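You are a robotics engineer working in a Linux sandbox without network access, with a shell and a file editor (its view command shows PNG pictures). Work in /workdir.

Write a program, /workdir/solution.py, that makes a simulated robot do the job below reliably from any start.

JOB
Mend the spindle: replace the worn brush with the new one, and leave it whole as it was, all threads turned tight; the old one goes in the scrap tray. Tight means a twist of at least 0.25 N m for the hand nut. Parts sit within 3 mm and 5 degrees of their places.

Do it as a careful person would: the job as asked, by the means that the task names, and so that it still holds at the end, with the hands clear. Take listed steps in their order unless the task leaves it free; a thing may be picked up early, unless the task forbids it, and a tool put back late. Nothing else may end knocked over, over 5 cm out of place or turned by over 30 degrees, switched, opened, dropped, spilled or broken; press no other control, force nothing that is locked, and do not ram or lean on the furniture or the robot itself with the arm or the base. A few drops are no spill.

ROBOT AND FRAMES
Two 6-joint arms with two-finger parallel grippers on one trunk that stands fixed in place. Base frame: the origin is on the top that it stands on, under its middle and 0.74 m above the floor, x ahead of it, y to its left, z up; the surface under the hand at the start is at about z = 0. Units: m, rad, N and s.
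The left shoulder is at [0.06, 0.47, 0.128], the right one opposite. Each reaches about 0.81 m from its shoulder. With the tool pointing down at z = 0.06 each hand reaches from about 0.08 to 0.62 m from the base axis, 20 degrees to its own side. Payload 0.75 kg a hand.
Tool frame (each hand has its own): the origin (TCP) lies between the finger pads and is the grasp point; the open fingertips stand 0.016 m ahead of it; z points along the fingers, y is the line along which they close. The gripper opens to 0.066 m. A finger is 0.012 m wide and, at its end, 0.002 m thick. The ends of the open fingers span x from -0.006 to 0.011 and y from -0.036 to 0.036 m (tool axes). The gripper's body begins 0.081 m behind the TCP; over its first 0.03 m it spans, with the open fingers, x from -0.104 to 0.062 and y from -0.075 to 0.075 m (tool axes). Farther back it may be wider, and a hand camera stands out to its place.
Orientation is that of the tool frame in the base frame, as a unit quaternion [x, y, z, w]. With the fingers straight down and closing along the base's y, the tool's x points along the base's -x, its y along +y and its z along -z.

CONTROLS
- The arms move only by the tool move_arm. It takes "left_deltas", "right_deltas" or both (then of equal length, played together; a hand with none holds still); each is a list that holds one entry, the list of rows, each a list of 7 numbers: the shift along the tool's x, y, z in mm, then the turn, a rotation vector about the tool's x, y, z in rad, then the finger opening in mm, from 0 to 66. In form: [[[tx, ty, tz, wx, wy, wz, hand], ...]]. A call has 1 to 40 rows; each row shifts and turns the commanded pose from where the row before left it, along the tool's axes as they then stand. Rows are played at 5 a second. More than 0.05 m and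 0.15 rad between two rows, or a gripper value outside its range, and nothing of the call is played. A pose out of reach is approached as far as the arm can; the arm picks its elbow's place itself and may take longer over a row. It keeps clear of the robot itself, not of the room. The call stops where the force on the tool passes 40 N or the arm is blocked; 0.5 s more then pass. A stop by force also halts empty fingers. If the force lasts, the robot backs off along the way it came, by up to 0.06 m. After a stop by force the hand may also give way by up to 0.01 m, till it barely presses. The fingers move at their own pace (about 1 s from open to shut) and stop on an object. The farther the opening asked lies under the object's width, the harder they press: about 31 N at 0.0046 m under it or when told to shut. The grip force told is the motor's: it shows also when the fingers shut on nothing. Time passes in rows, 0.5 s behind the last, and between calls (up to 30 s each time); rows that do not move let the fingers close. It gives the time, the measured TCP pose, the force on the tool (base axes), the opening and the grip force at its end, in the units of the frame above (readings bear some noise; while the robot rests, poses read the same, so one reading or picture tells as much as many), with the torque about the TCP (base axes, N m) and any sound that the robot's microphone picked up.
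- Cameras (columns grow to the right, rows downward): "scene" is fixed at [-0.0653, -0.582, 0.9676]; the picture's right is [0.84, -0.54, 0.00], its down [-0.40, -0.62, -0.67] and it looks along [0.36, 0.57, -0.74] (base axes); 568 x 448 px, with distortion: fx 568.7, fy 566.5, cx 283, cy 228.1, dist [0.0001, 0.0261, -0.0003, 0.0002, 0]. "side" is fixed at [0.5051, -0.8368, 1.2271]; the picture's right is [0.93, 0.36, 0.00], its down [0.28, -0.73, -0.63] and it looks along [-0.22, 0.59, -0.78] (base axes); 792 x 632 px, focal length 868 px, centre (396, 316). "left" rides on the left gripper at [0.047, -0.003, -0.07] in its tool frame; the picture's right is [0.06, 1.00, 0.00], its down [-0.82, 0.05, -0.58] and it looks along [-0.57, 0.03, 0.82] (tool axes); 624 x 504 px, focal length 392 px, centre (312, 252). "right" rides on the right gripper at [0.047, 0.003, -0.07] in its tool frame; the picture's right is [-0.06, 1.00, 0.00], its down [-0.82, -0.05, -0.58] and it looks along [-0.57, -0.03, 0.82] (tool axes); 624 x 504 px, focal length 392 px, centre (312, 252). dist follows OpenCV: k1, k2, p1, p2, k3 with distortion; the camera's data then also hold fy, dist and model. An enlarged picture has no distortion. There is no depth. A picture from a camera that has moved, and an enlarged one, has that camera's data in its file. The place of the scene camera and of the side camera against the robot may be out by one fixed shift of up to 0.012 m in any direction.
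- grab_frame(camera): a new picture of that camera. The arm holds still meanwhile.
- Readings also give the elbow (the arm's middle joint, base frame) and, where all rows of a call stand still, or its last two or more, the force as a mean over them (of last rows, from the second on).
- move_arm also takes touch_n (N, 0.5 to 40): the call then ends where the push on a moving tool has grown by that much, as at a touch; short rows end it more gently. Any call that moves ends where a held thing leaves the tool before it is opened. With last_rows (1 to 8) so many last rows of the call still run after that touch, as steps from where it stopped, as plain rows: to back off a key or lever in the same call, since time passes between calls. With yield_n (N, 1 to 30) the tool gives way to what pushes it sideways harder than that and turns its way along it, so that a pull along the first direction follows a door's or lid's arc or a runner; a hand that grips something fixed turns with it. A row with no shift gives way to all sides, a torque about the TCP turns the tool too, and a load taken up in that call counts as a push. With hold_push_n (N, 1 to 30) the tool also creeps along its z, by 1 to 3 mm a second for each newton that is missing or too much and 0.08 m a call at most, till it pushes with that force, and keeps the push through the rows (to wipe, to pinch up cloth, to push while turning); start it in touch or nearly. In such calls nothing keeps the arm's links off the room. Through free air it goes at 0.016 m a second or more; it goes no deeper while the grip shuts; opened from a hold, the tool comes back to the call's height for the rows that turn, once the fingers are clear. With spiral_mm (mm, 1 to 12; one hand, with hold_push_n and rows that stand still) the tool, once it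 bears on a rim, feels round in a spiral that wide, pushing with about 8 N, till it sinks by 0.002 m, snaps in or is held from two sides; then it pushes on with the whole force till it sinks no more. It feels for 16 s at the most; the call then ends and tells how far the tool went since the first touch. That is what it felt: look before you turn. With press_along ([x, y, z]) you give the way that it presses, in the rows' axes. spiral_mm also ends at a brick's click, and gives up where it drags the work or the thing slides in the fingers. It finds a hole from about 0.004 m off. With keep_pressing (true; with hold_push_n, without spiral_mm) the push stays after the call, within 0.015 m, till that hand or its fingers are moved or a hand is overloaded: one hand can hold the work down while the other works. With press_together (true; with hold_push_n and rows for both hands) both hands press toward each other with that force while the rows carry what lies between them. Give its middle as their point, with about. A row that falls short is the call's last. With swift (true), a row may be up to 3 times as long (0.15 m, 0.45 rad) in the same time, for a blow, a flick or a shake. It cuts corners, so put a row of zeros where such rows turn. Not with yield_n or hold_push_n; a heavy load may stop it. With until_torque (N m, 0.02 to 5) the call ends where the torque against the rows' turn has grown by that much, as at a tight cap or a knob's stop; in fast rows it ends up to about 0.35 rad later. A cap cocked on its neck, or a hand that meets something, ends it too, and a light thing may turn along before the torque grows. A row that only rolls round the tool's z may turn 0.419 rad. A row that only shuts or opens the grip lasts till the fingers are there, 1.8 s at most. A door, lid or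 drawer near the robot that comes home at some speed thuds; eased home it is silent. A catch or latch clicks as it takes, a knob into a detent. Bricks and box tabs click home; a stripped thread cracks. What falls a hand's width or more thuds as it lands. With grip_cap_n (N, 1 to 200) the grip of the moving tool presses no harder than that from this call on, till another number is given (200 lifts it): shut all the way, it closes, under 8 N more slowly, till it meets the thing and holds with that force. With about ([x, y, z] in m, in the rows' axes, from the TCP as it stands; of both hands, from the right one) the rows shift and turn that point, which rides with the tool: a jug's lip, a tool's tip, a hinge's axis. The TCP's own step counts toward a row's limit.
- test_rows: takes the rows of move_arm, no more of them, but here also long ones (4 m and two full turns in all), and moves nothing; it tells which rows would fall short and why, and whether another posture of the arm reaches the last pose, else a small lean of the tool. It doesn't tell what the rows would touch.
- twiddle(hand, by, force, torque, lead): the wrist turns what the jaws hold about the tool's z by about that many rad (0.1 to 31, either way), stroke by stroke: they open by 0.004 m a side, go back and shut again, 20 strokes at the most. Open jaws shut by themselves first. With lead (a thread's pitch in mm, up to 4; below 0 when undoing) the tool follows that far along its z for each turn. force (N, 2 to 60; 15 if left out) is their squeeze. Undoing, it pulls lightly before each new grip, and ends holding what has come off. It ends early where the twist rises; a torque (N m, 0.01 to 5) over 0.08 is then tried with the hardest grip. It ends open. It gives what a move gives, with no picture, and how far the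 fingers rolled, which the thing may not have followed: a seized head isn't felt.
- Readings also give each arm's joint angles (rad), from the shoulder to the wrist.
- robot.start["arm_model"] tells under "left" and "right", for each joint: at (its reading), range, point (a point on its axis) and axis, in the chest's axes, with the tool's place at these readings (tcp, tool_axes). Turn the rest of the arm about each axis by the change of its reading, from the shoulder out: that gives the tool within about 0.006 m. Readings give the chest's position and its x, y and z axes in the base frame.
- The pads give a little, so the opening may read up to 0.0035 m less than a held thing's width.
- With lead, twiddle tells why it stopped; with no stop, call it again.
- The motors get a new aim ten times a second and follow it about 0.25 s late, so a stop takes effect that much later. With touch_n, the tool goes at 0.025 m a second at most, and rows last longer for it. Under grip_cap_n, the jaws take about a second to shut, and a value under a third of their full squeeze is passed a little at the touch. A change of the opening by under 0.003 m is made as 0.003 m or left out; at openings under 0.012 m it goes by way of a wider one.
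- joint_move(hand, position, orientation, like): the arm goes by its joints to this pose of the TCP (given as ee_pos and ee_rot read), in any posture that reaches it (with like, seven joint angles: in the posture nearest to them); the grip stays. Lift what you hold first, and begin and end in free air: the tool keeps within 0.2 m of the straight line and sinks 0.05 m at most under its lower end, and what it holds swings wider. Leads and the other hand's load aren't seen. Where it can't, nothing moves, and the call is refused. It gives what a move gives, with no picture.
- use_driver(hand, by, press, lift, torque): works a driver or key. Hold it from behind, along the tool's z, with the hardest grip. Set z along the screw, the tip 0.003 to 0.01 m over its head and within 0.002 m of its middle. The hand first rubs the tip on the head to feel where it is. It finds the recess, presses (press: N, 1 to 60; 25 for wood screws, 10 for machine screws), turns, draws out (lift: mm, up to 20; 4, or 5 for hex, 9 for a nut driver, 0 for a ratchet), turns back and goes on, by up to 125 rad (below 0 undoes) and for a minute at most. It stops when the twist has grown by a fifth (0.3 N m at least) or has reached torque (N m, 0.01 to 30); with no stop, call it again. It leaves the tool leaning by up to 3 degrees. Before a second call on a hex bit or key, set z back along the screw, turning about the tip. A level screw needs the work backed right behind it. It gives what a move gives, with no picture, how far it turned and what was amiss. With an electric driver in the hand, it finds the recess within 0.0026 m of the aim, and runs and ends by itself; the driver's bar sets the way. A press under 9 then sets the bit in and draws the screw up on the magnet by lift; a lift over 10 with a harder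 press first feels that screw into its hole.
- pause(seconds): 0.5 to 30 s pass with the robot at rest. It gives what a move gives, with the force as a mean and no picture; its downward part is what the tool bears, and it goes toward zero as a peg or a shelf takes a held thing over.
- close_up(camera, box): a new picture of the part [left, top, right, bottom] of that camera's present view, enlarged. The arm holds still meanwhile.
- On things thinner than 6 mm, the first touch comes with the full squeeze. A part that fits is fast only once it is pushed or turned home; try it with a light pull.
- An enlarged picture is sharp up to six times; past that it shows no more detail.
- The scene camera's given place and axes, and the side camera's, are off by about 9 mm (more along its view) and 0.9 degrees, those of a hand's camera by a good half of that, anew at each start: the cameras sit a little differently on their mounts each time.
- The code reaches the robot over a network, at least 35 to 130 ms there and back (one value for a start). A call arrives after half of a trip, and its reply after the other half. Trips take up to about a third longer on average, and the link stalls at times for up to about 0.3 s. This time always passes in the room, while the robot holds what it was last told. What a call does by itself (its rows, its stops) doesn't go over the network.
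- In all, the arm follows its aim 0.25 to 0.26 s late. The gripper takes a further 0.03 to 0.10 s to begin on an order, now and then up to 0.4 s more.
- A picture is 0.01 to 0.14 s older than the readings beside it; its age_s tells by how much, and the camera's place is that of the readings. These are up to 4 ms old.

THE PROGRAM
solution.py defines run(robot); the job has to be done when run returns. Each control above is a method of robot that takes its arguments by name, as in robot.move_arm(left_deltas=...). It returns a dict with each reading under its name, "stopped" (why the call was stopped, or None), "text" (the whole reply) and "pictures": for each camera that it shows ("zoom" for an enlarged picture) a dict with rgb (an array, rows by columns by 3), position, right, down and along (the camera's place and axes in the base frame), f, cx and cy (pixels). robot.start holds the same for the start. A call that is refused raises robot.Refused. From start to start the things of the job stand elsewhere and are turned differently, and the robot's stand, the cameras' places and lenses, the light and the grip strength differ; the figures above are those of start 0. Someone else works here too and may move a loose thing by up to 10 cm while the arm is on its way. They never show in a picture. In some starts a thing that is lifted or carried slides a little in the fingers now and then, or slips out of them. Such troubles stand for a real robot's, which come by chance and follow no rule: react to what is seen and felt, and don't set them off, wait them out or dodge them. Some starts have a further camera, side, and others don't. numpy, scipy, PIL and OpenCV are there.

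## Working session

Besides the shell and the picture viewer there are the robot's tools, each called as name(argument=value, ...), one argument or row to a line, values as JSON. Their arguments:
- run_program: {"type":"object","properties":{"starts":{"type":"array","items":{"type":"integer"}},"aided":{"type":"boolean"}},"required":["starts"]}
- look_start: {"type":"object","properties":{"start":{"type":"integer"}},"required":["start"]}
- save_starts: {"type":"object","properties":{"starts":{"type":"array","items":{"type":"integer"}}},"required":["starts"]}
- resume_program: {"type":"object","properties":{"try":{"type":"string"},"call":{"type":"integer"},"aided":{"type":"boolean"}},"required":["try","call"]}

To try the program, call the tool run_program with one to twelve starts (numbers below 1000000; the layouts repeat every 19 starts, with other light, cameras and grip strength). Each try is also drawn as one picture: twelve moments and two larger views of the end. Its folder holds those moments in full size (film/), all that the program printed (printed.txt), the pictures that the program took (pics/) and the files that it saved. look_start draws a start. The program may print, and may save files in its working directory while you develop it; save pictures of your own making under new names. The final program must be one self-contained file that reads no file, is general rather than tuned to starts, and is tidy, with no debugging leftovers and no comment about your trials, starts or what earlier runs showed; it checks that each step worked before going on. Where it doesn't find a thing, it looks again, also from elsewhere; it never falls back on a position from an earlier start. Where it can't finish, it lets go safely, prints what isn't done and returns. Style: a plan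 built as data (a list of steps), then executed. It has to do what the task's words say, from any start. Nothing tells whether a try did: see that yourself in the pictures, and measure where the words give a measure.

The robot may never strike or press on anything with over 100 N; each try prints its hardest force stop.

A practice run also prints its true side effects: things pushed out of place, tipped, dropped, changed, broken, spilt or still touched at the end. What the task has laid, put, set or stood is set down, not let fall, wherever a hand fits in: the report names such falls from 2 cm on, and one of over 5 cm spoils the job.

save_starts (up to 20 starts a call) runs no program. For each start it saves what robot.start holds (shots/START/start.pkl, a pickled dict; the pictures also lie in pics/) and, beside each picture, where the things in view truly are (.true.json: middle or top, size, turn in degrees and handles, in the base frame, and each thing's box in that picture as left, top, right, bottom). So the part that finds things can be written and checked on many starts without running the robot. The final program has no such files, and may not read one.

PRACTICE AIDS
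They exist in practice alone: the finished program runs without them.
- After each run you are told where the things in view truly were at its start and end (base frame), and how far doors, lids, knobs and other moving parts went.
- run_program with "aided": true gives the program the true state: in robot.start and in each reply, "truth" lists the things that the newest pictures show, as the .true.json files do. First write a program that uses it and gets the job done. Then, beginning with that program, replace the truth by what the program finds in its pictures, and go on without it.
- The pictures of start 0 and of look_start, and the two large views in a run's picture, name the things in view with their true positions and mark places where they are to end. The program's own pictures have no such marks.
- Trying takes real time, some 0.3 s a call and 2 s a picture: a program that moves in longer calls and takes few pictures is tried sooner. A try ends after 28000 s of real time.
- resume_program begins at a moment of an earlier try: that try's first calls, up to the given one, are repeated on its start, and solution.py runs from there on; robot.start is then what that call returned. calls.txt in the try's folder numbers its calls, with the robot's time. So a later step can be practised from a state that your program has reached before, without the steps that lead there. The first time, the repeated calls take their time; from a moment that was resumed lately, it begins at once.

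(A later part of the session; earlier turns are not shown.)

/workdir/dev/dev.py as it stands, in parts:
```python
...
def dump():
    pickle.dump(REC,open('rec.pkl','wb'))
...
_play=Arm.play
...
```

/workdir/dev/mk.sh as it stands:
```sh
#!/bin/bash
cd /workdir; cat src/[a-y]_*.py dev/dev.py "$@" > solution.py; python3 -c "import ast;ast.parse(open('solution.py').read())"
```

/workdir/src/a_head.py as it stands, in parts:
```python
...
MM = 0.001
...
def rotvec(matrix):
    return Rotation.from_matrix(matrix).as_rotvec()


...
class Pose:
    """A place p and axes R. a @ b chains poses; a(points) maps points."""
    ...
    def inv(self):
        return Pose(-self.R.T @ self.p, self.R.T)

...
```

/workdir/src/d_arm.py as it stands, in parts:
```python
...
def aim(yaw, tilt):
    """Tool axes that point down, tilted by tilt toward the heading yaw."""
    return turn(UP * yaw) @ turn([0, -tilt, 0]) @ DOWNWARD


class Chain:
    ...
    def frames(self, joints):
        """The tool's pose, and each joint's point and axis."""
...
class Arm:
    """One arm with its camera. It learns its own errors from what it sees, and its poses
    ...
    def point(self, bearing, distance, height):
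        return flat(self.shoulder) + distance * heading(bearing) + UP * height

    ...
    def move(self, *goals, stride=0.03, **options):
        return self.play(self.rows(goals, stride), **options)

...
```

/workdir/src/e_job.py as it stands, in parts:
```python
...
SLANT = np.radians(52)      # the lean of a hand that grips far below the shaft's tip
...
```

View /workdir/tmp/a.jpg

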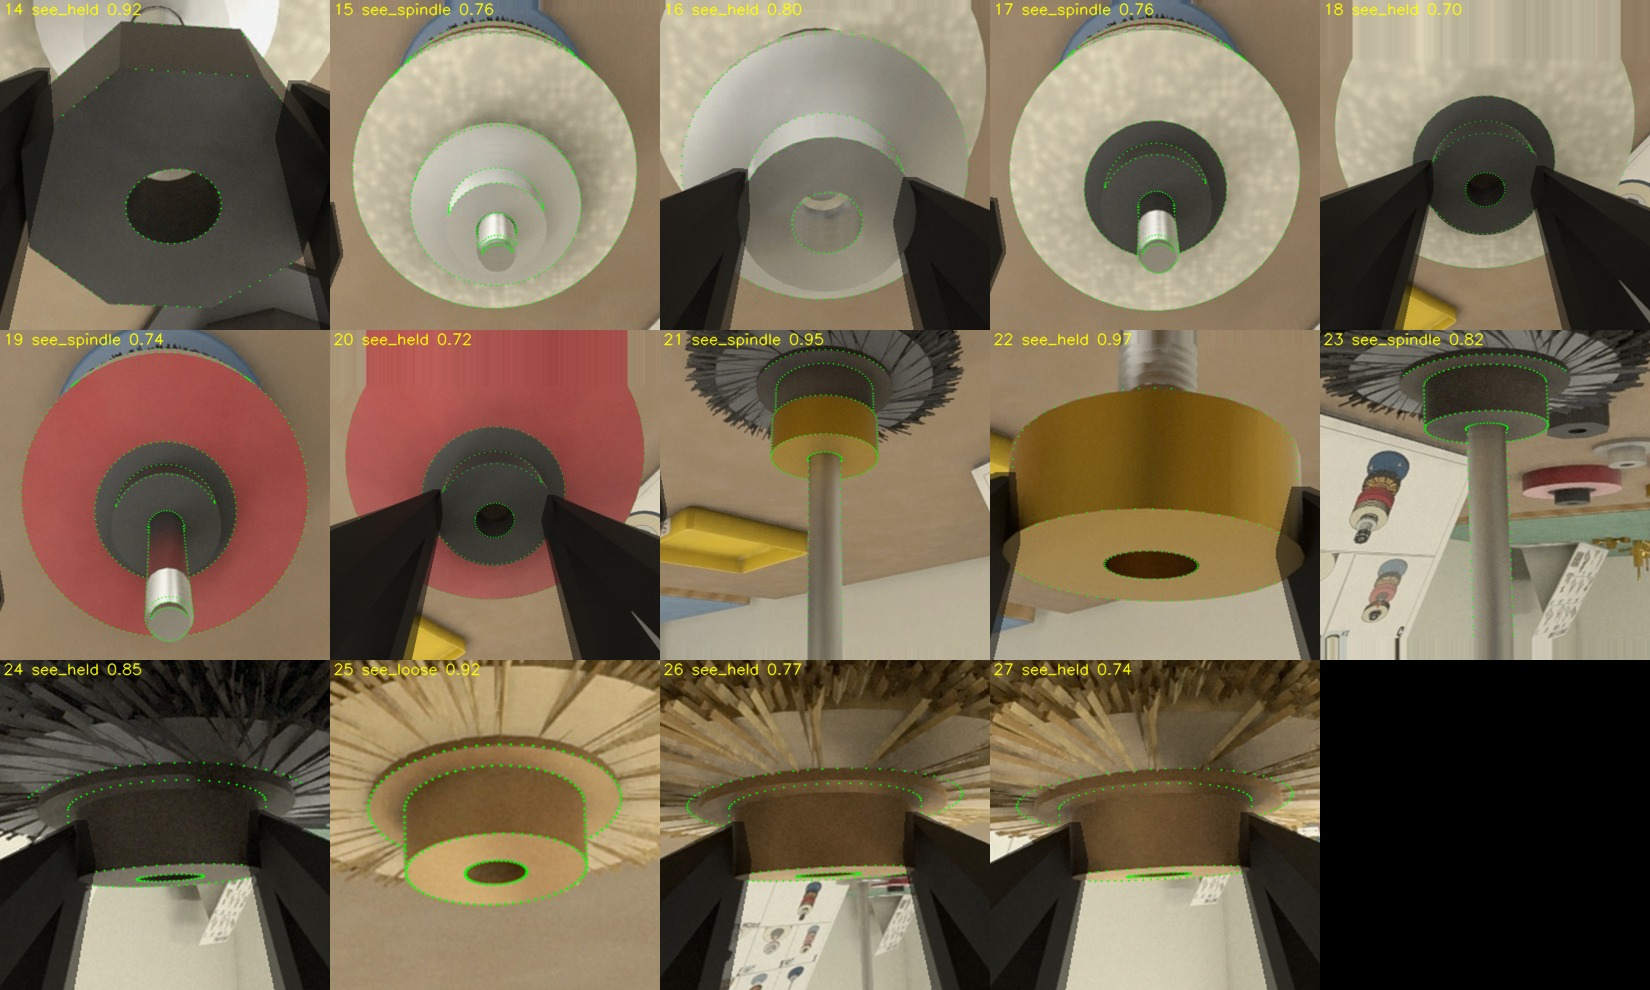

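```bash
cd /workdir && cat > dev/e8.py <<'EOF'
def run(robot):
  D=[]; rng=np.random.default_rng(1)
  try:
    L=Arm(robot,'left'); R=Arm(robot,'right')
    for A,b,d,z,dy,t in ((L,0.9,0.35,0.2,0,0),(L,0.9,0.35,0.15,0.35,0.75),(R,1.25,0.69,0.27,0,SLANT),(R,1.2,0.45,0.15,0.35,SLANT)):
        A.move(Pose(A.point(b,min(d,0.4),0.3),aim(b+dy,t)),Pose(A.point(b,d,z),aim(b+dy,t))); q0=A.joints.copy()
        for k in range(30):
            q=A.joints.copy(); dq=rng.normal(size=6)*(0.03 if k%3 else 0.01)-0.3*(q-q0)
            P=[A.chain.frames(q+u*dq)[0] for u in (0,1/3,2/3,1)]
            _play(A,[[*((a.inv@b).p/MM),*rotvec((a.inv@b).R),66] for a,b in zip(P,P[1:])])
            T,pts,ax=A.chain.frames(A.joints)
            tau=np.cross(ax,T.p-pts)@A.force+ax@A.torque
            D.append(dict(key=(A.side,t),q0=q,dq=dq,q1=A.joints.copy(),tau=tau))
        A.move(Pose(A.point(b,0.35,0.3),aim(b,0.3)))
  finally: pickle.dump(D,open('fr.pkl','wb'))
EOF
dev/mk.sh dev/e8.py
```

```text
(no output)
```

run_program(
  starts=[0,3,15],
)

```text
start 0: the program ran to its end; ended at 168 s after 128 calls; force stops 0; side effects: none; picture: runs/011_start0/film.png
truly, at the start (base frame, m): new brush middle [0.178, -0.146, 0.016], turned 81.0 degrees; felt disc middle [0.28, 0.2, 0.1], turned -90.0 degrees; cotton mop middle [0.28, 0.2, 0.131], turned -90.0 degrees; clamp flange middle [0.28, 0.2, 0.155], turned -90.0 degrees; hand nut middle [0.28, 0.2, 0.174], turned -90.0 degrees; worn brush middle [0.28, 0.2, 0.056], turned -90.0 degrees; scrap tray top [0.44, -0.175, 0.004], turned -90.0 degrees; leaflet middle [0.546, 0.352, 0.133], turned -78.0 degrees
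truly, at the end (base frame, m): new brush middle [0.178, -0.146, 0.016], turned 81.0 degrees; felt disc middle [0.28, 0.2, 0.1], turned -90.0 degrees; cotton mop middle [0.28, 0.2, 0.131], turned -90.0 degrees; clamp flange middle [0.28, 0.2, 0.155], turned -90.0 degrees; hand nut middle [0.28, 0.2, 0.174], turned -90.0 degrees; worn brush middle [0.28, 0.2, 0.056], turned -90.0 degrees; scrap tray top [0.44, -0.175, 0.004], turned -90.0 degrees; scrap tray middle [0.44, -0.175, 0.013], turned -90.0 degrees

start 3: the program ran to its end; ended at 174 s after 128 calls; force stops 0; side effects: none; picture: runs/011_start3/film.png
truly, at the start (base frame, m): new brush middle [0.285, -0.194, 0.016], turned 135.0 degrees; felt disc middle [0.28, 0.15, 0.1], turned -90.0 degrees; cotton mop middle [0.28, 0.15, 0.131], turned -90.0 degrees; clamp flange middle [0.28, 0.15, 0.155], turned -90.0 degrees; hand nut middle [0.28, 0.15, 0.174], turned -90.0 degrees; worn brush middle [0.28, 0.15, 0.056], turned -90.0 degrees; scrap tray top [0.316, -0.014, 0.004], turned -75.0 degrees; scrap tray middle [0.316, -0.014, 0.013], turned -75.0 degrees; leaflet middle [0.592, 0.16, 0.133], turned -96.0 degrees
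truly, at the end (base frame, m): new brush middle [0.285, -0.194, 0.016], turned 135.0 degrees; felt disc middle [0.28, 0.15, 0.1], turned -90.0 degrees; cotton mop middle [0.28, 0.15, 0.131], turned -90.0 degrees; clamp flange middle [0.28, 0.15, 0.155], turned -90.0 degrees; hand nut middle [0.28, 0.15, 0.174], turned -90.0 degrees; worn brush middle [0.28, 0.15, 0.056], turned -90.0 degrees; scrap tray top [0.316, -0.014, 0.004], turned -75.0 degrees; scrap tray middle [0.316, -0.014, 0.013], turned -75.0 degrees

start 15: the program ran to its end; ended at 174 s after 128 calls; force stops 0; side effects: none; picture: runs/011_start15/film.png
truly, at the start (base frame, m): new brush middle [0.315, 0.025, 0.016], turned -98.0 degrees; felt disc middle [0.23, 0.1, 0.1], turned -90.0 degrees; cotton mop middle [0.23, 0.1, 0.131], turned -90.0 degrees; clamp flange middle [0.23, 0.1, 0.155], turned -90.0 degrees; hand nut middle [0.23, 0.1, 0.174], turned -90.0 degrees; worn brush middle [0.23, 0.1, 0.056], turned -90.0 degrees; scrap tray top [0.39, -0.275, 0.004], turned -90.0 degrees; leaflet middle [0.492, 0.23, 0.133], turned -88.0 degrees; scrap tray middle [0.39, -0.275, 0.013], turned -90.0 degrees
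truly, at the end (base frame, m): new brush middle [0.315, 0.025, 0.016], turned -98.0 degrees; felt disc middle [0.23, 0.1, 0.1], turned -90.0 degrees; cotton mop middle [0.23, 0.1, 0.131], turned -90.0 degrees; clamp flange middle [0.23, 0.1, 0.155], turned -90.0 degrees; hand nut middle [0.23, 0.1, 0.174], turned -90.0 degrees; worn brush middle [0.23, 0.1, 0.056], turned -90.0 degrees; scrap tray top [0.39, -0.275, 0.004], turned -90.0 degrees; scrap tray middle [0.39, -0.275, 0.013], turned -90.0 degrees
```

```bash
cd /workdir && cat dev/geom.py
```

```text
exec(open('/workdir/dev/dbg.py').read())
def adjust(items,sol,fixed,floor=0.15):
    """items: (view,pose[,others]); prints per-rim radius and height corrections."""
    keys=[]; rows=[]
    for it in items:
        v,pose=it[:2]; oth=it[2] if len(it)>2 else ()
        loc,px,n,sg=model_edges(v,sol,pose,oth); per=MM*v.f/np.linalg.norm(pose(loc.mean(0))-v.pose.p)
        off,ok=v.find_edges(px,n,max(2.5,1.0*per),sg); loc,px,n,off=loc[ok],px[ok],n[ok],off[ok]
        d=lambda Q:((v.project(Q)-px)*n).sum(1)*100
        rad=unit(loc*[1,1,0]); Jr=d(pose(loc+rad*1e-5)); Jz=d(pose(loc+UP*1e-5)); piv=loc.mean(0)*UP
        Jp=np.stack([d(nudged(pose,e*0.01,piv)(loc)) for e in np.eye(6)],1); r=np.hypot(loc[:,0],loc[:,1]); ks=[]
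        for P,rr in zip(loc,r):
            c=[(k,s) for k,s in enumerate(sol) if s.low-1e-6<=P[2]<=s.high+1e-6 and (abs(s.radius-rr)<1e-6 or (s.sides and 0.9*s.radius<rr<=s.radius))]
            k,s=c[0]; ks.append((('r',k),('lo',k) if abs(P[2]-s.low)<1e-6 else ('hi',k) if abs(P[2]-s.high)<1e-6 else None))
        rows.append((ks,Jr,Jz,Jp,off))
        keys+= [a for k in ks for a in k if a and a not in keys]
    keys=sorted(set(keys),key=lambda a:(a[1],a[0])); N=len(keys)+6*len(rows); J=[];b=[]
    for i,(ks,Jr,Jz,Jp,off) in enumerate(rows):
        A=np.zeros((len(off),N)); A[:,len(keys)+6*i:len(keys)+6*i+6]=Jp
        for j,(a,c) in enumerate(ks):
            A[j,keys.index(a)]=Jr[j]
            if c: A[j,keys.index(c)]=Jz[j]
        J.append(A);b.append(off)
    J=np.vstack(J);b=np.concatenate(b); x=np.zeros(N); pr=np.r_[[1e6 if k in fixed else 1 for k in keys],np.ones(N-len(keys))*0.05]
    for sc in (2,1,1,.5,.5,.5,.5):
        w=1/(1+((J@x-b)/sc)**2); x=np.linalg.solve(J.T@(J*w[:,None])+np.diag(pr),J.T@(w*b))
    res=J@x-b; print('median',np.median(np.abs(res)))
    for k,s in enumerate(sol):
        o=''
        for nm,val in (('r',s.radius),('lo',s.low),('hi',s.high)):
            if (nm,k) in keys:
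                i=keys.index((nm,k)); m=J[:,i]!=0; o+=f' {nm} {val*1000:.1f}>{val*1000+x[i]:.2f} ({m.sum()},{np.mean(np.abs(res[m])<.7):.2f})'
        if o: print(k,o)
if __name__=='__main__':
    items=[]
    for run in ['007_start3','007_start11','007_start14','007_start17']:
        vs=loadrec(run); D=pickle.load(open(f'tmp/{run}.pkl','rb'))
        items+=[(v,Pose(d['op'],d['oR'])) for v,d in zip(vs,D['data']) if d['share']>0.5][::2]
    adjust(items,stack_shape(FULL),{('r',10),('lo',10)})
```

```bash
cd /workdir && ls && ls src dev runs | head -100 && wc -l src/*.py && cat dev/mk.sh
```

```text
dev
pics
runs
shots
solution.py
src
start0
tmp
dev:
base.py
cal.py
cal2.py
dbg.py
dev.py
e1.py
e2.py
e3.py
e4.py
e5.py
e6.py
e7.py
e8.py
fing0.py
fit0.py
geom.py
kin.py
kin2.py
lay.py
mk.sh
mont.py
t1.py
t2.py
t3.py
t4.py
t5.py
vr.py

runs:
002_start3
003_start3
004_start11
005_start11
006_start11
007_start11
007_start14
007_start17
007_start3
008_start0
008_start10
008_start15
008_start3
009_start0
009_start15
009_start3
010_start0
010_start15
010_start3
011_start0
011_start15
011_start3

src:
a_head.py
b_model.py
c_vision.py
d_arm.py
e_job.py
   63 src/a_head.py
  108 src/b_model.py
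  371 src/c_vision.py
  246 src/d_arm.py
  448 src/e_job.py
 1236 total
#!/bin/bash
cd /workdir; cat src/[a-y]_*.py dev/dev.py "$@" > solution.py; python3 -c "import ast;ast.parse(open('solution.py').read())"
```

```bash
cd /workdir && cat src/a_head.py src/b_model.py src/c_vision.py
```

```text
import cv2
import numpy as np
from scipy.spatial.transform import Rotation

MM = 0.001
UP = np.array([0.0, 0.0, 1.0])


# ---------------------------------------------------------------- geometry

def unit(v):
    return v / (np.linalg.norm(v, axis=-1, keepdims=True) + 1e-12)


def turn(rotvec):
    return Rotation.from_rotvec(rotvec).as_matrix()


def rotvec(matrix):
    return Rotation.from_matrix(matrix).as_rotvec()


def swing(a, b):
    """The smallest rotation that takes direction a to direction b."""
    axis = np.cross(a, b)
    return turn(unit(axis) * np.arctan2(np.linalg.norm(axis), a @ b))


def heading(angle):
    return np.array([np.cos(angle), np.sin(angle), 0.0])


def flat(v):
    return np.array([v[0], v[1], 0.0])


class Pose:
    """A place p and axes R. a @ b chains poses; a(points) maps points."""

    def __init__(self, p=(0, 0, 0), R=None):
        self.p = np.array(p, float)
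        self.R = np.eye(3) if R is None else np.array(R, float)

    def __matmul__(self, other):
        return Pose(self(other.p), self.R @ other.R)

    def __call__(self, points):
        return np.asarray(points) @ self.R.T + self.p

    @property
    def inv(self):
        return Pose(-self.R.T @ self.p, self.R.T)

    @property
    def axis(self):
        return self.R[:, 2]

    def raised(self, height):
        return Pose(self.p + height * self.axis, self.R)

    def shifted(self, offset):
        return Pose(self.p + offset, self.R)


# ---------------------------------------------------------------- the parts

BLACK, CREAM, RED = (38, 37, 36), (165, 160, 135), (140, 50, 52)
STEEL, BRASS, BLUE = (150, 150, 150), (150, 105, 25), (45, 70, 105)
WOOD, STRAW, BRISTLE = (160, 114, 66), (152, 116, 66), (112, 84, 46)
TABLE, HOLE = (122, 96, 72), (30, 24, 18)


class Solid:
    """An upright cylinder, or an eight-sided prism, of a part (sizes in mm)."""

    def __init__(self, radius, low, high, colour, crisp=True, sides=0):
        self.radius, self.low, self.high = radius * MM, low * MM, high * MM
        self.colour, self.crisp, self.sides = colour, crisp, sides


def hub(colour):
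    return [Solid(25.3, -0.1, 17.9, colour), Solid(18.1, 17.9, 30.5, colour), Solid(6.2, -0.2, 30.6, HOLE)]


SHAPES = {
    "base": [Solid(55, 0, 10, BLUE, False), Solid(22, 10, 34, BLUE, False),
             Solid(22, 34, 40, STEEL), Solid(5.8, 40, 177, STEEL), Solid(4.5, 177, 180, STEEL)],
    "worn brush": [Solid(48, 0, 17.5, BLACK, False), *hub(BLACK)],
    "new brush": [Solid(50, 0, 16.5, BRISTLE, False), Solid(45, 16, 17.7, STRAW, False), *hub(WOOD)],
    "spacer": [Solid(19.2, 0, 14.1, BRASS), Solid(6.2, -0.1, 14.2, HOLE)],
    "felt disc": [Solid(51, 0, 17.7, RED), *hub(BLACK)],
    "cotton mop": [Solid(51, 0, 17.7, CREAM), *hub(BLACK)],
    "clamp flange": [Solid(28.5, 0, 4, STEEL), Solid(15.7, 4, 16.9, STEEL), Solid(6.2, -0.1, 17, HOLE)],
    "hand nut": [Solid(11.7, 0, 5.9, STEEL), Solid(20.6, 5.9, 20.5, BLACK, sides=8),
                 Solid(6.2, -0.1, 20.6, HOLE)],
}
SEAT = {"base": 0.0, "worn brush": 40.2 * MM, "new brush": 40.2 * MM, "spacer": 70.8 * MM,
        "felt disc": 85 * MM, "cotton mop": 115.5 * MM, "clamp flange": 146 * MM,
        "hand nut": 162.9 * MM}


def stack_shape(names):
    """The solids of the base and of these parts, seated on it."""
    return [Solid(s.radius / MM, (s.low + SEAT[n]) / MM, (s.high + SEAT[n]) / MM,
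                  s.colour, s.crisp, s.sides)
            for n in ["base", *names] for s in SHAPES[n]]


def cast(solids, origin, rays):
    """For each ray in the solids' frame: the distance to the first hit and its shaded colour."""
    origin = np.broadcast_to(origin, rays.shape)
    depth = np.full(len(rays), np.inf)
    colour = np.zeros((len(rays), 3))
    safe = np.where(np.abs(rays[:, 2]) < 1e-9, 1e-9, rays[:, 2])
    a = (rays[:, :2] ** 2).sum(1) + 1e-12
    b = (origin[:, :2] * rays[:, :2]).sum(1)
    c = (origin[:, :2] ** 2).sum(1)
    for s in solids:
        if s.sides:
            angles = (np.arange(s.sides // 2) + 0.5) * 2 * np.pi / s.sides
            normals = np.array([np.cos(angles), np.sin(angles)])
            half = s.radius * np.cos(np.pi / s.sides)
            speed, start = rays[:, :2] @ normals + 1e-12, origin[:, :2] @ normals
            t0, t1 = (-half - start) / speed, (half - start) / speed
            enter, leave = np.minimum(t0, t1).max(1), np.maximum(t0, t1).min(1)
        else:
            root = np.sqrt(np.maximum(b * b - a * (c - s.radius ** 2), 0))
            enter, leave = (-b - root) / a, (-b + root) / a
        z0, z1 = (s.low - origin[:, 2]) / safe, (s.high - origin[:, 2]) / safe
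        cap = np.minimum(z0, z1)
        first = np.maximum(enter, cap)
        hit = (first < np.minimum(leave, np.maximum(z0, z1))) & (first > 0) & (first < depth)
        shade = np.where(cap[hit] > enter[hit], np.where(safe[hit] < 0, 1.0, 0.5), 0.72)
        depth[hit] = first[hit]
        colour[hit] = shade[:, None] * s.colour
    return depth, colour


def outline(solids, eye):
    """Points and tangents on the rims of the solids and on their sides as seen from eye."""
    points, tangents = [], []

    def segment(a, b, count):
        u = (np.arange(count)[:, None] + 1.0) / (count + 1)
        points.append(a + u * (b - a))
        tangents.append(np.tile(unit(b - a), (count, 1)))

    for s in solids:
        if not s.crisp:
            continue
        low, high = UP * s.low, UP * s.high
        count = int(np.clip((s.high - s.low) / (1.2 * MM), 0, 50))
        if s.sides:
            corners = [s.radius * heading(2 * np.pi * k / s.sides) for k in range(s.sides + 1)]
            for a, b in zip(corners, corners[1:]):
                segment(a + low, b + low, 8)
                segment(a + high, b + high, 8)
                segment(a + low, a + high, count)
            continue
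        angles = np.linspace(0, 2 * np.pi, int(30 + 2000 * s.radius), endpoint=False)
        ring = np.c_[np.cos(angles), np.sin(angles), 0 * angles]
        for level in (low, high):
            points.append(s.radius * ring + level)
            tangents.append(np.cross(UP, ring))
        away = np.hypot(eye[0], eye[1])
        if away > 1.2 * s.radius and count:
            for sign in (-1, 1):
                side = s.radius * heading(np.arctan2(eye[1], eye[0]) + sign * np.arccos(s.radius / away))
                segment(side + low, side + high, count)
    return np.vstack(points), np.vstack(tangents)


# ---------------------------------------------------------------- seeing

def tones(rgb):
    """Log brightness and two log colour ratios: a colour cast only shifts them."""
    r, g, b = np.moveaxis(np.log(np.asarray(rgb, np.float32) + 12), -1, 0)
    return np.stack([(r + g + b) / 3, 2.5 * (r - g), 1.5 * (g - b)], -1)


class View:
    """A picture with its camera. free marks the pixels that the own fingers leave open."""

    def __init__(self, picture, pose=None):
        self.f, self.centre = picture["f"], np.array([picture["cx"], picture["cy"]])
        self.rgb = np.ascontiguousarray(picture["rgb"][..., :3])
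        if picture.get("dist") is not None:
            def lens(fy):
                return np.array([[self.f, 0, self.centre[0]], [0, fy, self.centre[1]], [0, 0, 1]])
            self.rgb = cv2.undistort(self.rgb, lens(picture.get("fy", self.f)),
                                     np.array(picture["dist"], float), None, lens(self.f))
        axes = np.c_[picture["right"], picture["down"], picture["along"]]
        self.pose = pose or Pose(picture["position"], turn(rotvec(axes)))
        self.size = np.array(self.rgb.shape[1::-1])
        self.free = np.ones(self.rgb.shape[:2], np.uint8)
        self.soft = np.sqrt(cv2.GaussianBlur(self.rgb.astype(np.float32), (0, 0), 0.9) + 4)

    def project(self, points):
        local = self.pose.inv(points)
        return self.centre + self.f * local[..., :2] / np.maximum(local[..., 2:], 1e-3)

    def rays(self, pixels):
        xy = (np.asarray(pixels, float) - self.centre) / self.f
        return unit(np.concatenate([xy, np.ones_like(xy[..., :1])], -1)) @ self.pose.R.T

    def on_plane(self, pixels, height):
        rays = self.rays(pixels)
        return self.pose.p + rays * (height - self.pose.p[2]) / np.minimum(rays[..., 2:], -1e-3)

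    def shows(self, pixels, margin=3):
        inside = np.all((pixels > margin) & (pixels < self.size - margin), -1)
        x, y = np.moveaxis(np.clip(pixels, 0, self.size - 1).astype(int), -1, 0)
        return inside & (self.free[y, x] > 0)

    def sample(self, pixels):
        x, y = np.moveaxis((pixels - 0.5).astype(np.float32), -1, 0)
        return cv2.remap(self.soft, x.copy(), y.copy(), cv2.INTER_LINEAR, borderMode=cv2.BORDER_REPLICATE)

    def normals(self, points, tangents):
        along = unit(self.project(points + 1e-4 * tangents) - self.project(points))
        return np.c_[along[:, 1], -along[:, 0]]

    def find_edges(self, pixels, normals, reach, sign):
        """The offset along each normal of the best edge (brighter ahead where sign > 0).
        A long search is blurred, so that it passes over fine lines."""
        pitch = max(0.5, reach / 12)
        count = int(np.ceil(reach / pitch)) + 3
        steps = np.arange(-count, count + 1) * pitch
        line = self.sample(pixels[:, None] + steps[:, None] * normals[:, None])
        if reach > 4:
            line = cv2.GaussianBlur(line, (9, 1), reach / pitch / 8, borderType=cv2.BORDER_REPLICATE)
        change, steps = line[:, 2:] - line[:, :-2], steps[1:-1]
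        power = np.linalg.norm(change, axis=2)
        peak = (power[:, 1:-1] >= power[:, :-2]) & (power[:, 1:-1] > power[:, 2:])
        peak &= change[:, 1:-1].sum(2) * sign[:, None] >= 0
        score = peak * np.minimum(power[:, 1:-1], 2.5) * np.exp(-(steps[1:-1] / reach) ** 2)
        best, rows = score.argmax(1) + 1, np.arange(len(score))
        before, at, after = (power[rows, best + k] for k in (-1, 0, 1))
        offset = steps[best] + 0.5 * pitch * (before - after) / np.minimum(before - 2 * at + after, -1e-6)
        return offset, (score.max(1) > 0) & (at > 0.2)


def paint(view, pixels, things, floor=None):
    """Distance and expected colour at these pixels for things = [(solids, pose), ...]."""
    rays = view.rays(pixels)
    depth, colour = np.full(len(rays), np.inf), np.zeros((len(rays), 3))
    owner = np.full(len(rays), -1)
    if floor is not None:
        colour[:] = floor
    for k, (solids, pose) in enumerate(things):
        d, c = cast(solids, pose.inv(view.pose.p), rays @ pose.R)
        nearer = d < depth
        depth[nearer], colour[nearer], owner[nearer] = d[nearer], c[nearer], k
    return depth, colour, owner


def model_edges(view, solids, pose, others=()):
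    """The edges of a part that this view should show: points, pixels, normals, contrast sign."""
    local, tangents = outline(solids, pose.inv(view.pose.p))
    pixels = view.project(pose(local))
    keep = view.shows(pixels)
    local, tangents, pixels = local[keep], tangents[keep], pixels[keep]
    points = pose(local)
    normals = view.normals(points, tangents @ pose.R.T)
    away = np.linalg.norm(points - view.pose.p, axis=1)
    things = [(solids, pose), *others]
    gap = normals * 0.25 * MM * view.f / away[:, None]
    d0, c0, k0 = paint(view, pixels - gap, things)
    d1, c1, k1 = paint(view, pixels + gap, things)
    seen = (paint(view, pixels, things)[0] > away - 1.5 * MM) & (np.maximum(d0, d1) > away - 1.5 * MM)
    known = (k0 >= 0) & (k1 >= 0)
    contrast = tones(c1) - tones(c0)
    keep = seen & ((k0 == 0) | (k1 == 0)) & (~known | (np.linalg.norm(contrast, axis=1) > 0.15))
    sign = np.where(known & (np.abs(contrast[:, 0]) > 0.55), np.sign(contrast[:, 0]), 0)
    return local[keep], pixels[keep], normals[keep], sign[keep]


def nudged(pose, x, pivot):
    """pose shifted by x[:3] (mm) and turned by x[3:] (degrees) about its own point pivot."""
    R = pose.R @ turn(np.radians(x[3:]))
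    return Pose(pose(pivot + x[:3] * MM) - R @ pivot, R)


def solve(residuals, x, spread, scale, rounds=4):
    """Robust least squares from x, with a prior of this spread about zero."""
    prior = np.diag(1.0 / np.asarray(spread, float) ** 2)
    for _ in range(rounds):
        r = residuals(x)
        J = np.stack([(residuals(x + 1e-3 * e) - r) / 1e-3 for e in np.eye(len(x))], 1)
        weight = 0.5 / (1 + (r / scale) ** 2)
        information = J.T @ (J * weight[:, None]) + prior
        x = x - np.linalg.solve(information, J.T @ (weight * r) + prior @ x)
    return x, np.sqrt(np.diag(np.linalg.inv(information)))


class Fit:
    """A measured pose, the share of the expected edges found there, and its uncertainty."""

    def __init__(self, pose, share, count, spread):
        self.pose, self.share, self.count, self.spread = pose, share, count, spread

    def good(self, share=0.5):
        return self.share >= share and self.count >= 25


def track(views, solids, pose, shift=10.0, lean=3.0, others=(), reach=2.5):
    """Pull a part's model onto the edges in the views. shift (mm) and lean (degrees) are the
    doubt in the given pose; reach (mm) is how far the first edge search goes."""
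    pivot = UP * np.mean([s.high for s in solids if s.crisp])
    spin = 30.0 if any(s.sides for s in solids) else 1e-3
    x, doubt = np.zeros(6), np.full(6, np.inf)
    for share in (1, 1, 1, 0.7, 0.5, 0.3, 0.15, 0)[0 if reach > 2 else 2:]:
        now, matches, total = nudged(pose, x, pivot), [], 0
        for view in views:
            local, pixels, normals, sign = model_edges(view, solids, now, others)
            if len(local) < 3:
                continue
            per_mm = MM * view.f / np.linalg.norm(now(pivot) - view.pose.p)
            offset, found = view.find_edges(pixels, normals, max(2.0, share * reach * per_mm, 0.4 * per_mm), sign)
            target = pixels + offset[:, None] * normals
            matches.append((view, local[found], target[found], normals[found], max(1.0, per_mm / 3)))
            total += len(local)
        if sum(len(m[1]) for m in matches) < 12:
            return Fit(pose, 0.0, 0, doubt)

        def residuals(y):
            at = nudged(pose, y, pivot)
            return np.concatenate([((v.project(at(P)) - q) * n).sum(1) / k for v, P, q, n, k in matches])

        x, doubt = solve(residuals, x, [shift] * 3 + [lean, lean, spin], 0.5 + reach * share)
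    close = int((np.abs(residuals(x)) < 1.0).sum())
    return Fit(nudged(pose, x, pivot), close / total, close, doubt)


def match(view, solids, pose, reach, others=(), floor=TABLE, zooms=(0.9, 1.0, 1.1)):
    """Slide a drawing of the part over the picture, up to reach (m) from pose.
    Gives the best place and its correlation."""
    corners = pose(np.array([s.radius * heading(a) + UP * z for s in solids
                             for z in (s.low, s.high) for a in np.arange(8) * np.pi / 4]))
    middle = corners.mean(0)
    away = np.linalg.norm(middle - view.pose.p)
    pixels = view.project(corners)
    step = max(1.0, np.sqrt(np.prod(np.ptp(pixels, axis=0))) / 70)
    size = np.round(view.size / step).astype(int)
    step = view.size / size
    free = cv2.resize(view.free.astype(np.float32), tuple(size), interpolation=cv2.INTER_AREA)
    image = tones(cv2.resize(view.rgb, tuple(size), interpolation=cv2.INTER_AREA))
    span = int(min(reach * view.f / away / step[0], size.max())) + 1
    best = (-1.0, pose)
    for zoom in zooms:
        trial = pose.shifted((middle - view.pose.p) * (zoom - 1))
        box = view.project(corners + trial.p - pose.p) / step
        low = np.maximum(box.min(0) - 8, -span).astype(int)
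        high = np.minimum(box.max(0) + 8, size + span).astype(int)
        if np.any(high - low < 8):
            continue
        grid = np.stack(np.meshgrid(np.arange(low[0], high[0]), np.arange(low[1], high[1])), -1)
        _, colour, owner = paint(view, (grid.reshape(-1, 2) + 0.5) * step, [(solids, trial), *others], floor)
        owner = owner.reshape(grid.shape[:2])
        drawing = cv2.GaussianBlur(tones(colour.reshape(*owner.shape, 3)), (0, 0), 0.6)
        weight = (owner == 0).astype(np.float32)
        rim = cv2.dilate(weight, cv2.getStructuringElement(cv2.MORPH_ELLIPSE, (13, 13)))
        weight = np.maximum(weight, 0.7 * rim * ((owner > 0) | (floor is not None))).astype(np.float32)
        if weight.sum() < 30:
            continue
        shift = np.float32([[1, 0, span - low[0]], [0, 1, span - low[1]]])
        window = tuple(high - low + 2 * span)
        valid, scene = cv2.warpAffine(free, shift, window), cv2.warpAffine(image, shift, window)

        def slide(a, b):
            return cv2.matchTemplate(np.float32(a), np.float32(b), cv2.TM_CCORR).astype(float)

        area = np.maximum(slide(valid, weight), 1e-3)
        cross = seen = drawn = 0
        for k in range(3):
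            a, b = scene[..., k] - image[..., k].mean(), drawing[..., k] - drawing[..., k].mean()
            sum_a, sum_b = slide(valid * a, weight), slide(valid, weight * b)
            cross += slide(valid * a, weight * b) - sum_a * sum_b / area
            seen += slide(valid * a * a, weight) - sum_a ** 2 / area
            drawn += slide(valid, weight * b * b) - sum_b ** 2 / area
        seen, drawn = np.maximum(seen, 1e-3 * area), np.maximum(drawn, 1e-3 * area)
        score = cross / np.maximum(np.sqrt(seen * drawn), 0.4 * (seen + drawn))
        score *= np.minimum(1, area / (0.5 * weight.sum())) * (area > 0.2 * weight.sum())
        y, x = np.unravel_index(score.argmax(), score.shape)
        if score[y, x] > best[0]:
            centre = view.project(middle)
            R = swing(view.rays(centre), view.rays(centre + (np.array([x, y]) - span) * step))
            moved = middle + trial.p - pose.p - view.pose.p
            best = (float(score[y, x]), trial.shifted(R @ moved - moved))
    return best[1], best[0]


def locate(view, solids, guess, reach, others=(), floor=None):
    """The pose of a part that stands upright within reach (m) of guess."""
    if reach <= 5 * MM:
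        fit = track([view], solids, guess, 5, 2, others, 2.5)
        fit = track([view], solids, fit.pose, 20, 10, others, 1.5)
        if fit.good(0.6):
            return fit
    pose, _ = match(view, solids, guess, max(reach, 0.02), others, floor)
    pose, _ = match(view, solids, pose, 0.01, others, floor, (0.95, 1.0, 1.05))
    for _ in range(2):
        fit = track([view], solids, pose, 20, 5, others, 5)
        pose = fit.pose
        if fit.good(0.65):
            break
    return track([view], solids, pose, 50, 20, others, 1.5)


def candidates(view, solids):
    """Places on the table where this view may show an upright part: [(correlation, place), ...]."""
    found = []
    for u in np.stack(np.meshgrid(np.arange(5) + 0.5, np.arange(4) + 0.5), -1).reshape(-1, 2) / [5, 4]:
        guess = flat(view.on_plane(u * view.size, max(s.high for s in solids) / 2))
        if on_bench(guess, 0.15):
            cell = 0.75 * view.size[0] / 5 / view.f * np.linalg.norm(guess - view.pose.p)
            for reach in (cell, 0.02):
                pose, score = match(view, solids, Pose(guess), reach, zooms=(1.0,))
                middle = pose(UP * max(s.high for s in solids) / 2)
                guess = flat(view.on_plane(view.project(middle), middle[2] - pose.p[2]))
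                if score < 0.3 or not on_bench(guess):
                    break
            else:
                found.append((score, guess))
    return sorted(found, key=lambda item: -item[0])


# The table within the arms' reach, as a grid of cells.
CELL = 5 * MM
BENCH = np.stack(np.meshgrid(np.arange(-0.1, 0.75, CELL), np.arange(-0.95, 0.95, CELL), [0.0]), -1)[:, :, 0]
TRAY_SIDE, TRAY_RIM, TRAY_FLOOR = 0.15, 0.026, 0.004


def on_bench(point, margin=0.0):
    return bool(np.all((point[:2] > BENCH[0, 0, :2] - margin) & (point[:2] < BENCH[-1, -1, :2] + margin)))


def bench_tones(view, height=0.0):
    """For each cell: its tones at this height less those of the bare table, and whether it shows."""
    pixels = view.project(BENCH + UP * height)
    shown = view.shows(pixels) & (view.pose.inv(BENCH)[..., 2] > 0.05)
    seen = tones(view.sample(pixels) ** 2 - 4)
    brown = shown & (np.linalg.norm((seen - tones(TABLE))[..., 1:], axis=-1) < 0.35)
    return seen - (np.median(seen[brown], 0) if brown.sum() > 200 else tones(TABLE)), shown


def is_bare(tone):
    return (np.linalg.norm(tone[..., 1:], axis=-1) < 0.15) & (tone[..., 0] > -0.7) & (tone[..., 0] < 0.3)


def is_yellow(tone):
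    return (tone[..., 2] > 0.6) & (np.abs(tone[..., 1]) < 0.45)


def is_white(tone):
    return (tone[..., 0] > 0.3) & (tone[..., 1] < -0.15)


def clearance(blocked):
    """For each cell, how far it is to the nearest patch of blocked cells."""
    patches = cv2.morphologyEx(blocked.astype(np.uint8), cv2.MORPH_OPEN, np.ones((2, 2), np.uint8))
    return np.minimum(cv2.distanceTransform(1 - patches, cv2.DIST_L2, 5) * CELL, 1.0)


def find_tray(views):
    """The middle of the yellow square in these views, and the share of it that shows."""
    evidence = np.zeros(BENCH.shape[:2], np.float32)
    for view in views:
        (foot, foot_shown), (rim, rim_shown) = bench_tones(view, 0.003), bench_tones(view, TRAY_RIM - 0.003)
        evidence += foot_shown & rim_shown & is_yellow(foot) & is_yellow(rim)
        evidence -= foot_shown & is_bare(foot) | rim_shown & is_bare(rim)
    offsets = np.stack(np.mgrid[-22:23, -22:23], -1) * CELL
    scores = []
    for angle in np.radians(np.arange(0, 90, 5)):
        square = np.abs(offsets @ turn(UP * angle)[:2, :2]).max(-1) < TRAY_SIDE / 2
        scores.append(cv2.filter2D(np.clip(evidence, -1, 1), -1, np.float32(square / square.sum()),
                                   borderType=cv2.BORDER_CONSTANT))
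    score = np.max(scores, 0)
    return BENCH[score > score.max() - 0.015].mean(0), float(score.max())


# One finger at a closed grip, in tool axes (mm): the tip's corners, and points back along its edges.
TIP_NEAR, TIP_FAR, TIP_OUTER = np.array([[6.9, 0, 16], [-3.1, 0, 16.1], [6.9, 1.55, 16]]) * MM
BACK_FAR, BACK_OUTER = np.array([[-11.8, 0, -36], [19.1, 12.75, -31]]) * MM


def finger_corners(opening, sign):
    corners = np.array([BACK_FAR, TIP_FAR, TIP_NEAR, TIP_OUTER, BACK_OUTER])
    return (corners + [0, opening / 2, 0]) * [1, sign, 1]


def mask_fingers(view, tool, opening):
    for sign in (-1, 1):
        corners = finger_corners(opening, sign)
        back = corners[[4, 0]] + [[0, sign * 0.03, -0.01], [0, sign * 0.03, -0.01]]
        polygon = view.project(tool(np.vstack([corners, back])))
        cv2.fillPoly(view.free, [np.clip(polygon, -2e4, 2e4).astype(np.int32)], 0)
    view.free = cv2.erode(view.free, np.ones((3, 3), np.uint8), iterations=int(1 + view.f / 200))


def fit_mount(shots, mount):
    """The hand camera's true pose in the tool frame, from the outline of the fingers in
    shots = [(picture, opening), ...]. Gives the pose and the share of edges found."""
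    items = []
    for picture, opening in shots:
        points, tangents, outward = [], [], []
        for sign in (-1, 1):
            corners = finger_corners(opening, sign)
            for a, b, count in zip(corners, corners[1:], (30, 16, 2, 30)):
                points.append(np.linspace(a, b, count + 2)[1:-1])
                tangents.append(np.tile(unit(b - a), (count, 1)))
                outward += [sign] * count
        items.append((View(picture, mount), np.vstack(points), np.vstack(tangents), np.array(outward)))

    view, points, tangents, outward = items[0]
    keep = view.shows(view.project(points), 25)
    normals = (view.normals(points, tangents) * outward[:, None])[keep]
    light = np.log(view.soft.sum(2))
    offsets = np.mgrid[-15:15.1:0.75, -15:15.1:0.75, -16:16.1:2].reshape(3, -1).T
    local = mount.inv(points[keep])[None] - offsets[:, None] * MM
    pixels = view.centre + view.f * local[..., :2] / local[..., 2:]
    out, inside = (np.clip(pixels + k * normals, 0, view.size - 1).astype(int) for k in (3.5, -3.5))
    step = light[out[..., 1], out[..., 0]] - light[inside[..., 1], inside[..., 0]]
    x = np.r_[offsets[np.clip(step, -0.1, 0.3).mean(1).argmax()], 0, 0, 0]
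    for reach in (7, 5, 3, 2, 2):
        matches, total = [], 0
        for view, points, tangents, outward in items:
            view.pose = nudged(mount, x, np.zeros(3))
            pixels, normals = view.project(points), view.normals(points, tangents)
            offset, found = view.find_edges(pixels, normals, reach, outward)
            found &= view.shows(pixels)
            total += view.shows(pixels).sum()
            matches.append((view, points[found], (pixels + offset[:, None] * normals)[found], normals[found]))

        def residuals(y):
            for view, *_ in matches:
                view.pose = nudged(mount, y, np.zeros(3))
            return np.concatenate([((v.project(P) - q) * n).sum(1) * 2 for v, P, q, n in matches])

        x, _ = solve(residuals, x, [5, 5, 5, 0.6, 0.6, 0.6], reach / 2.5)
    return nudged(mount, x, np.zeros(3)), float((np.abs(residuals(x)) < 1.5).sum() / total)
```

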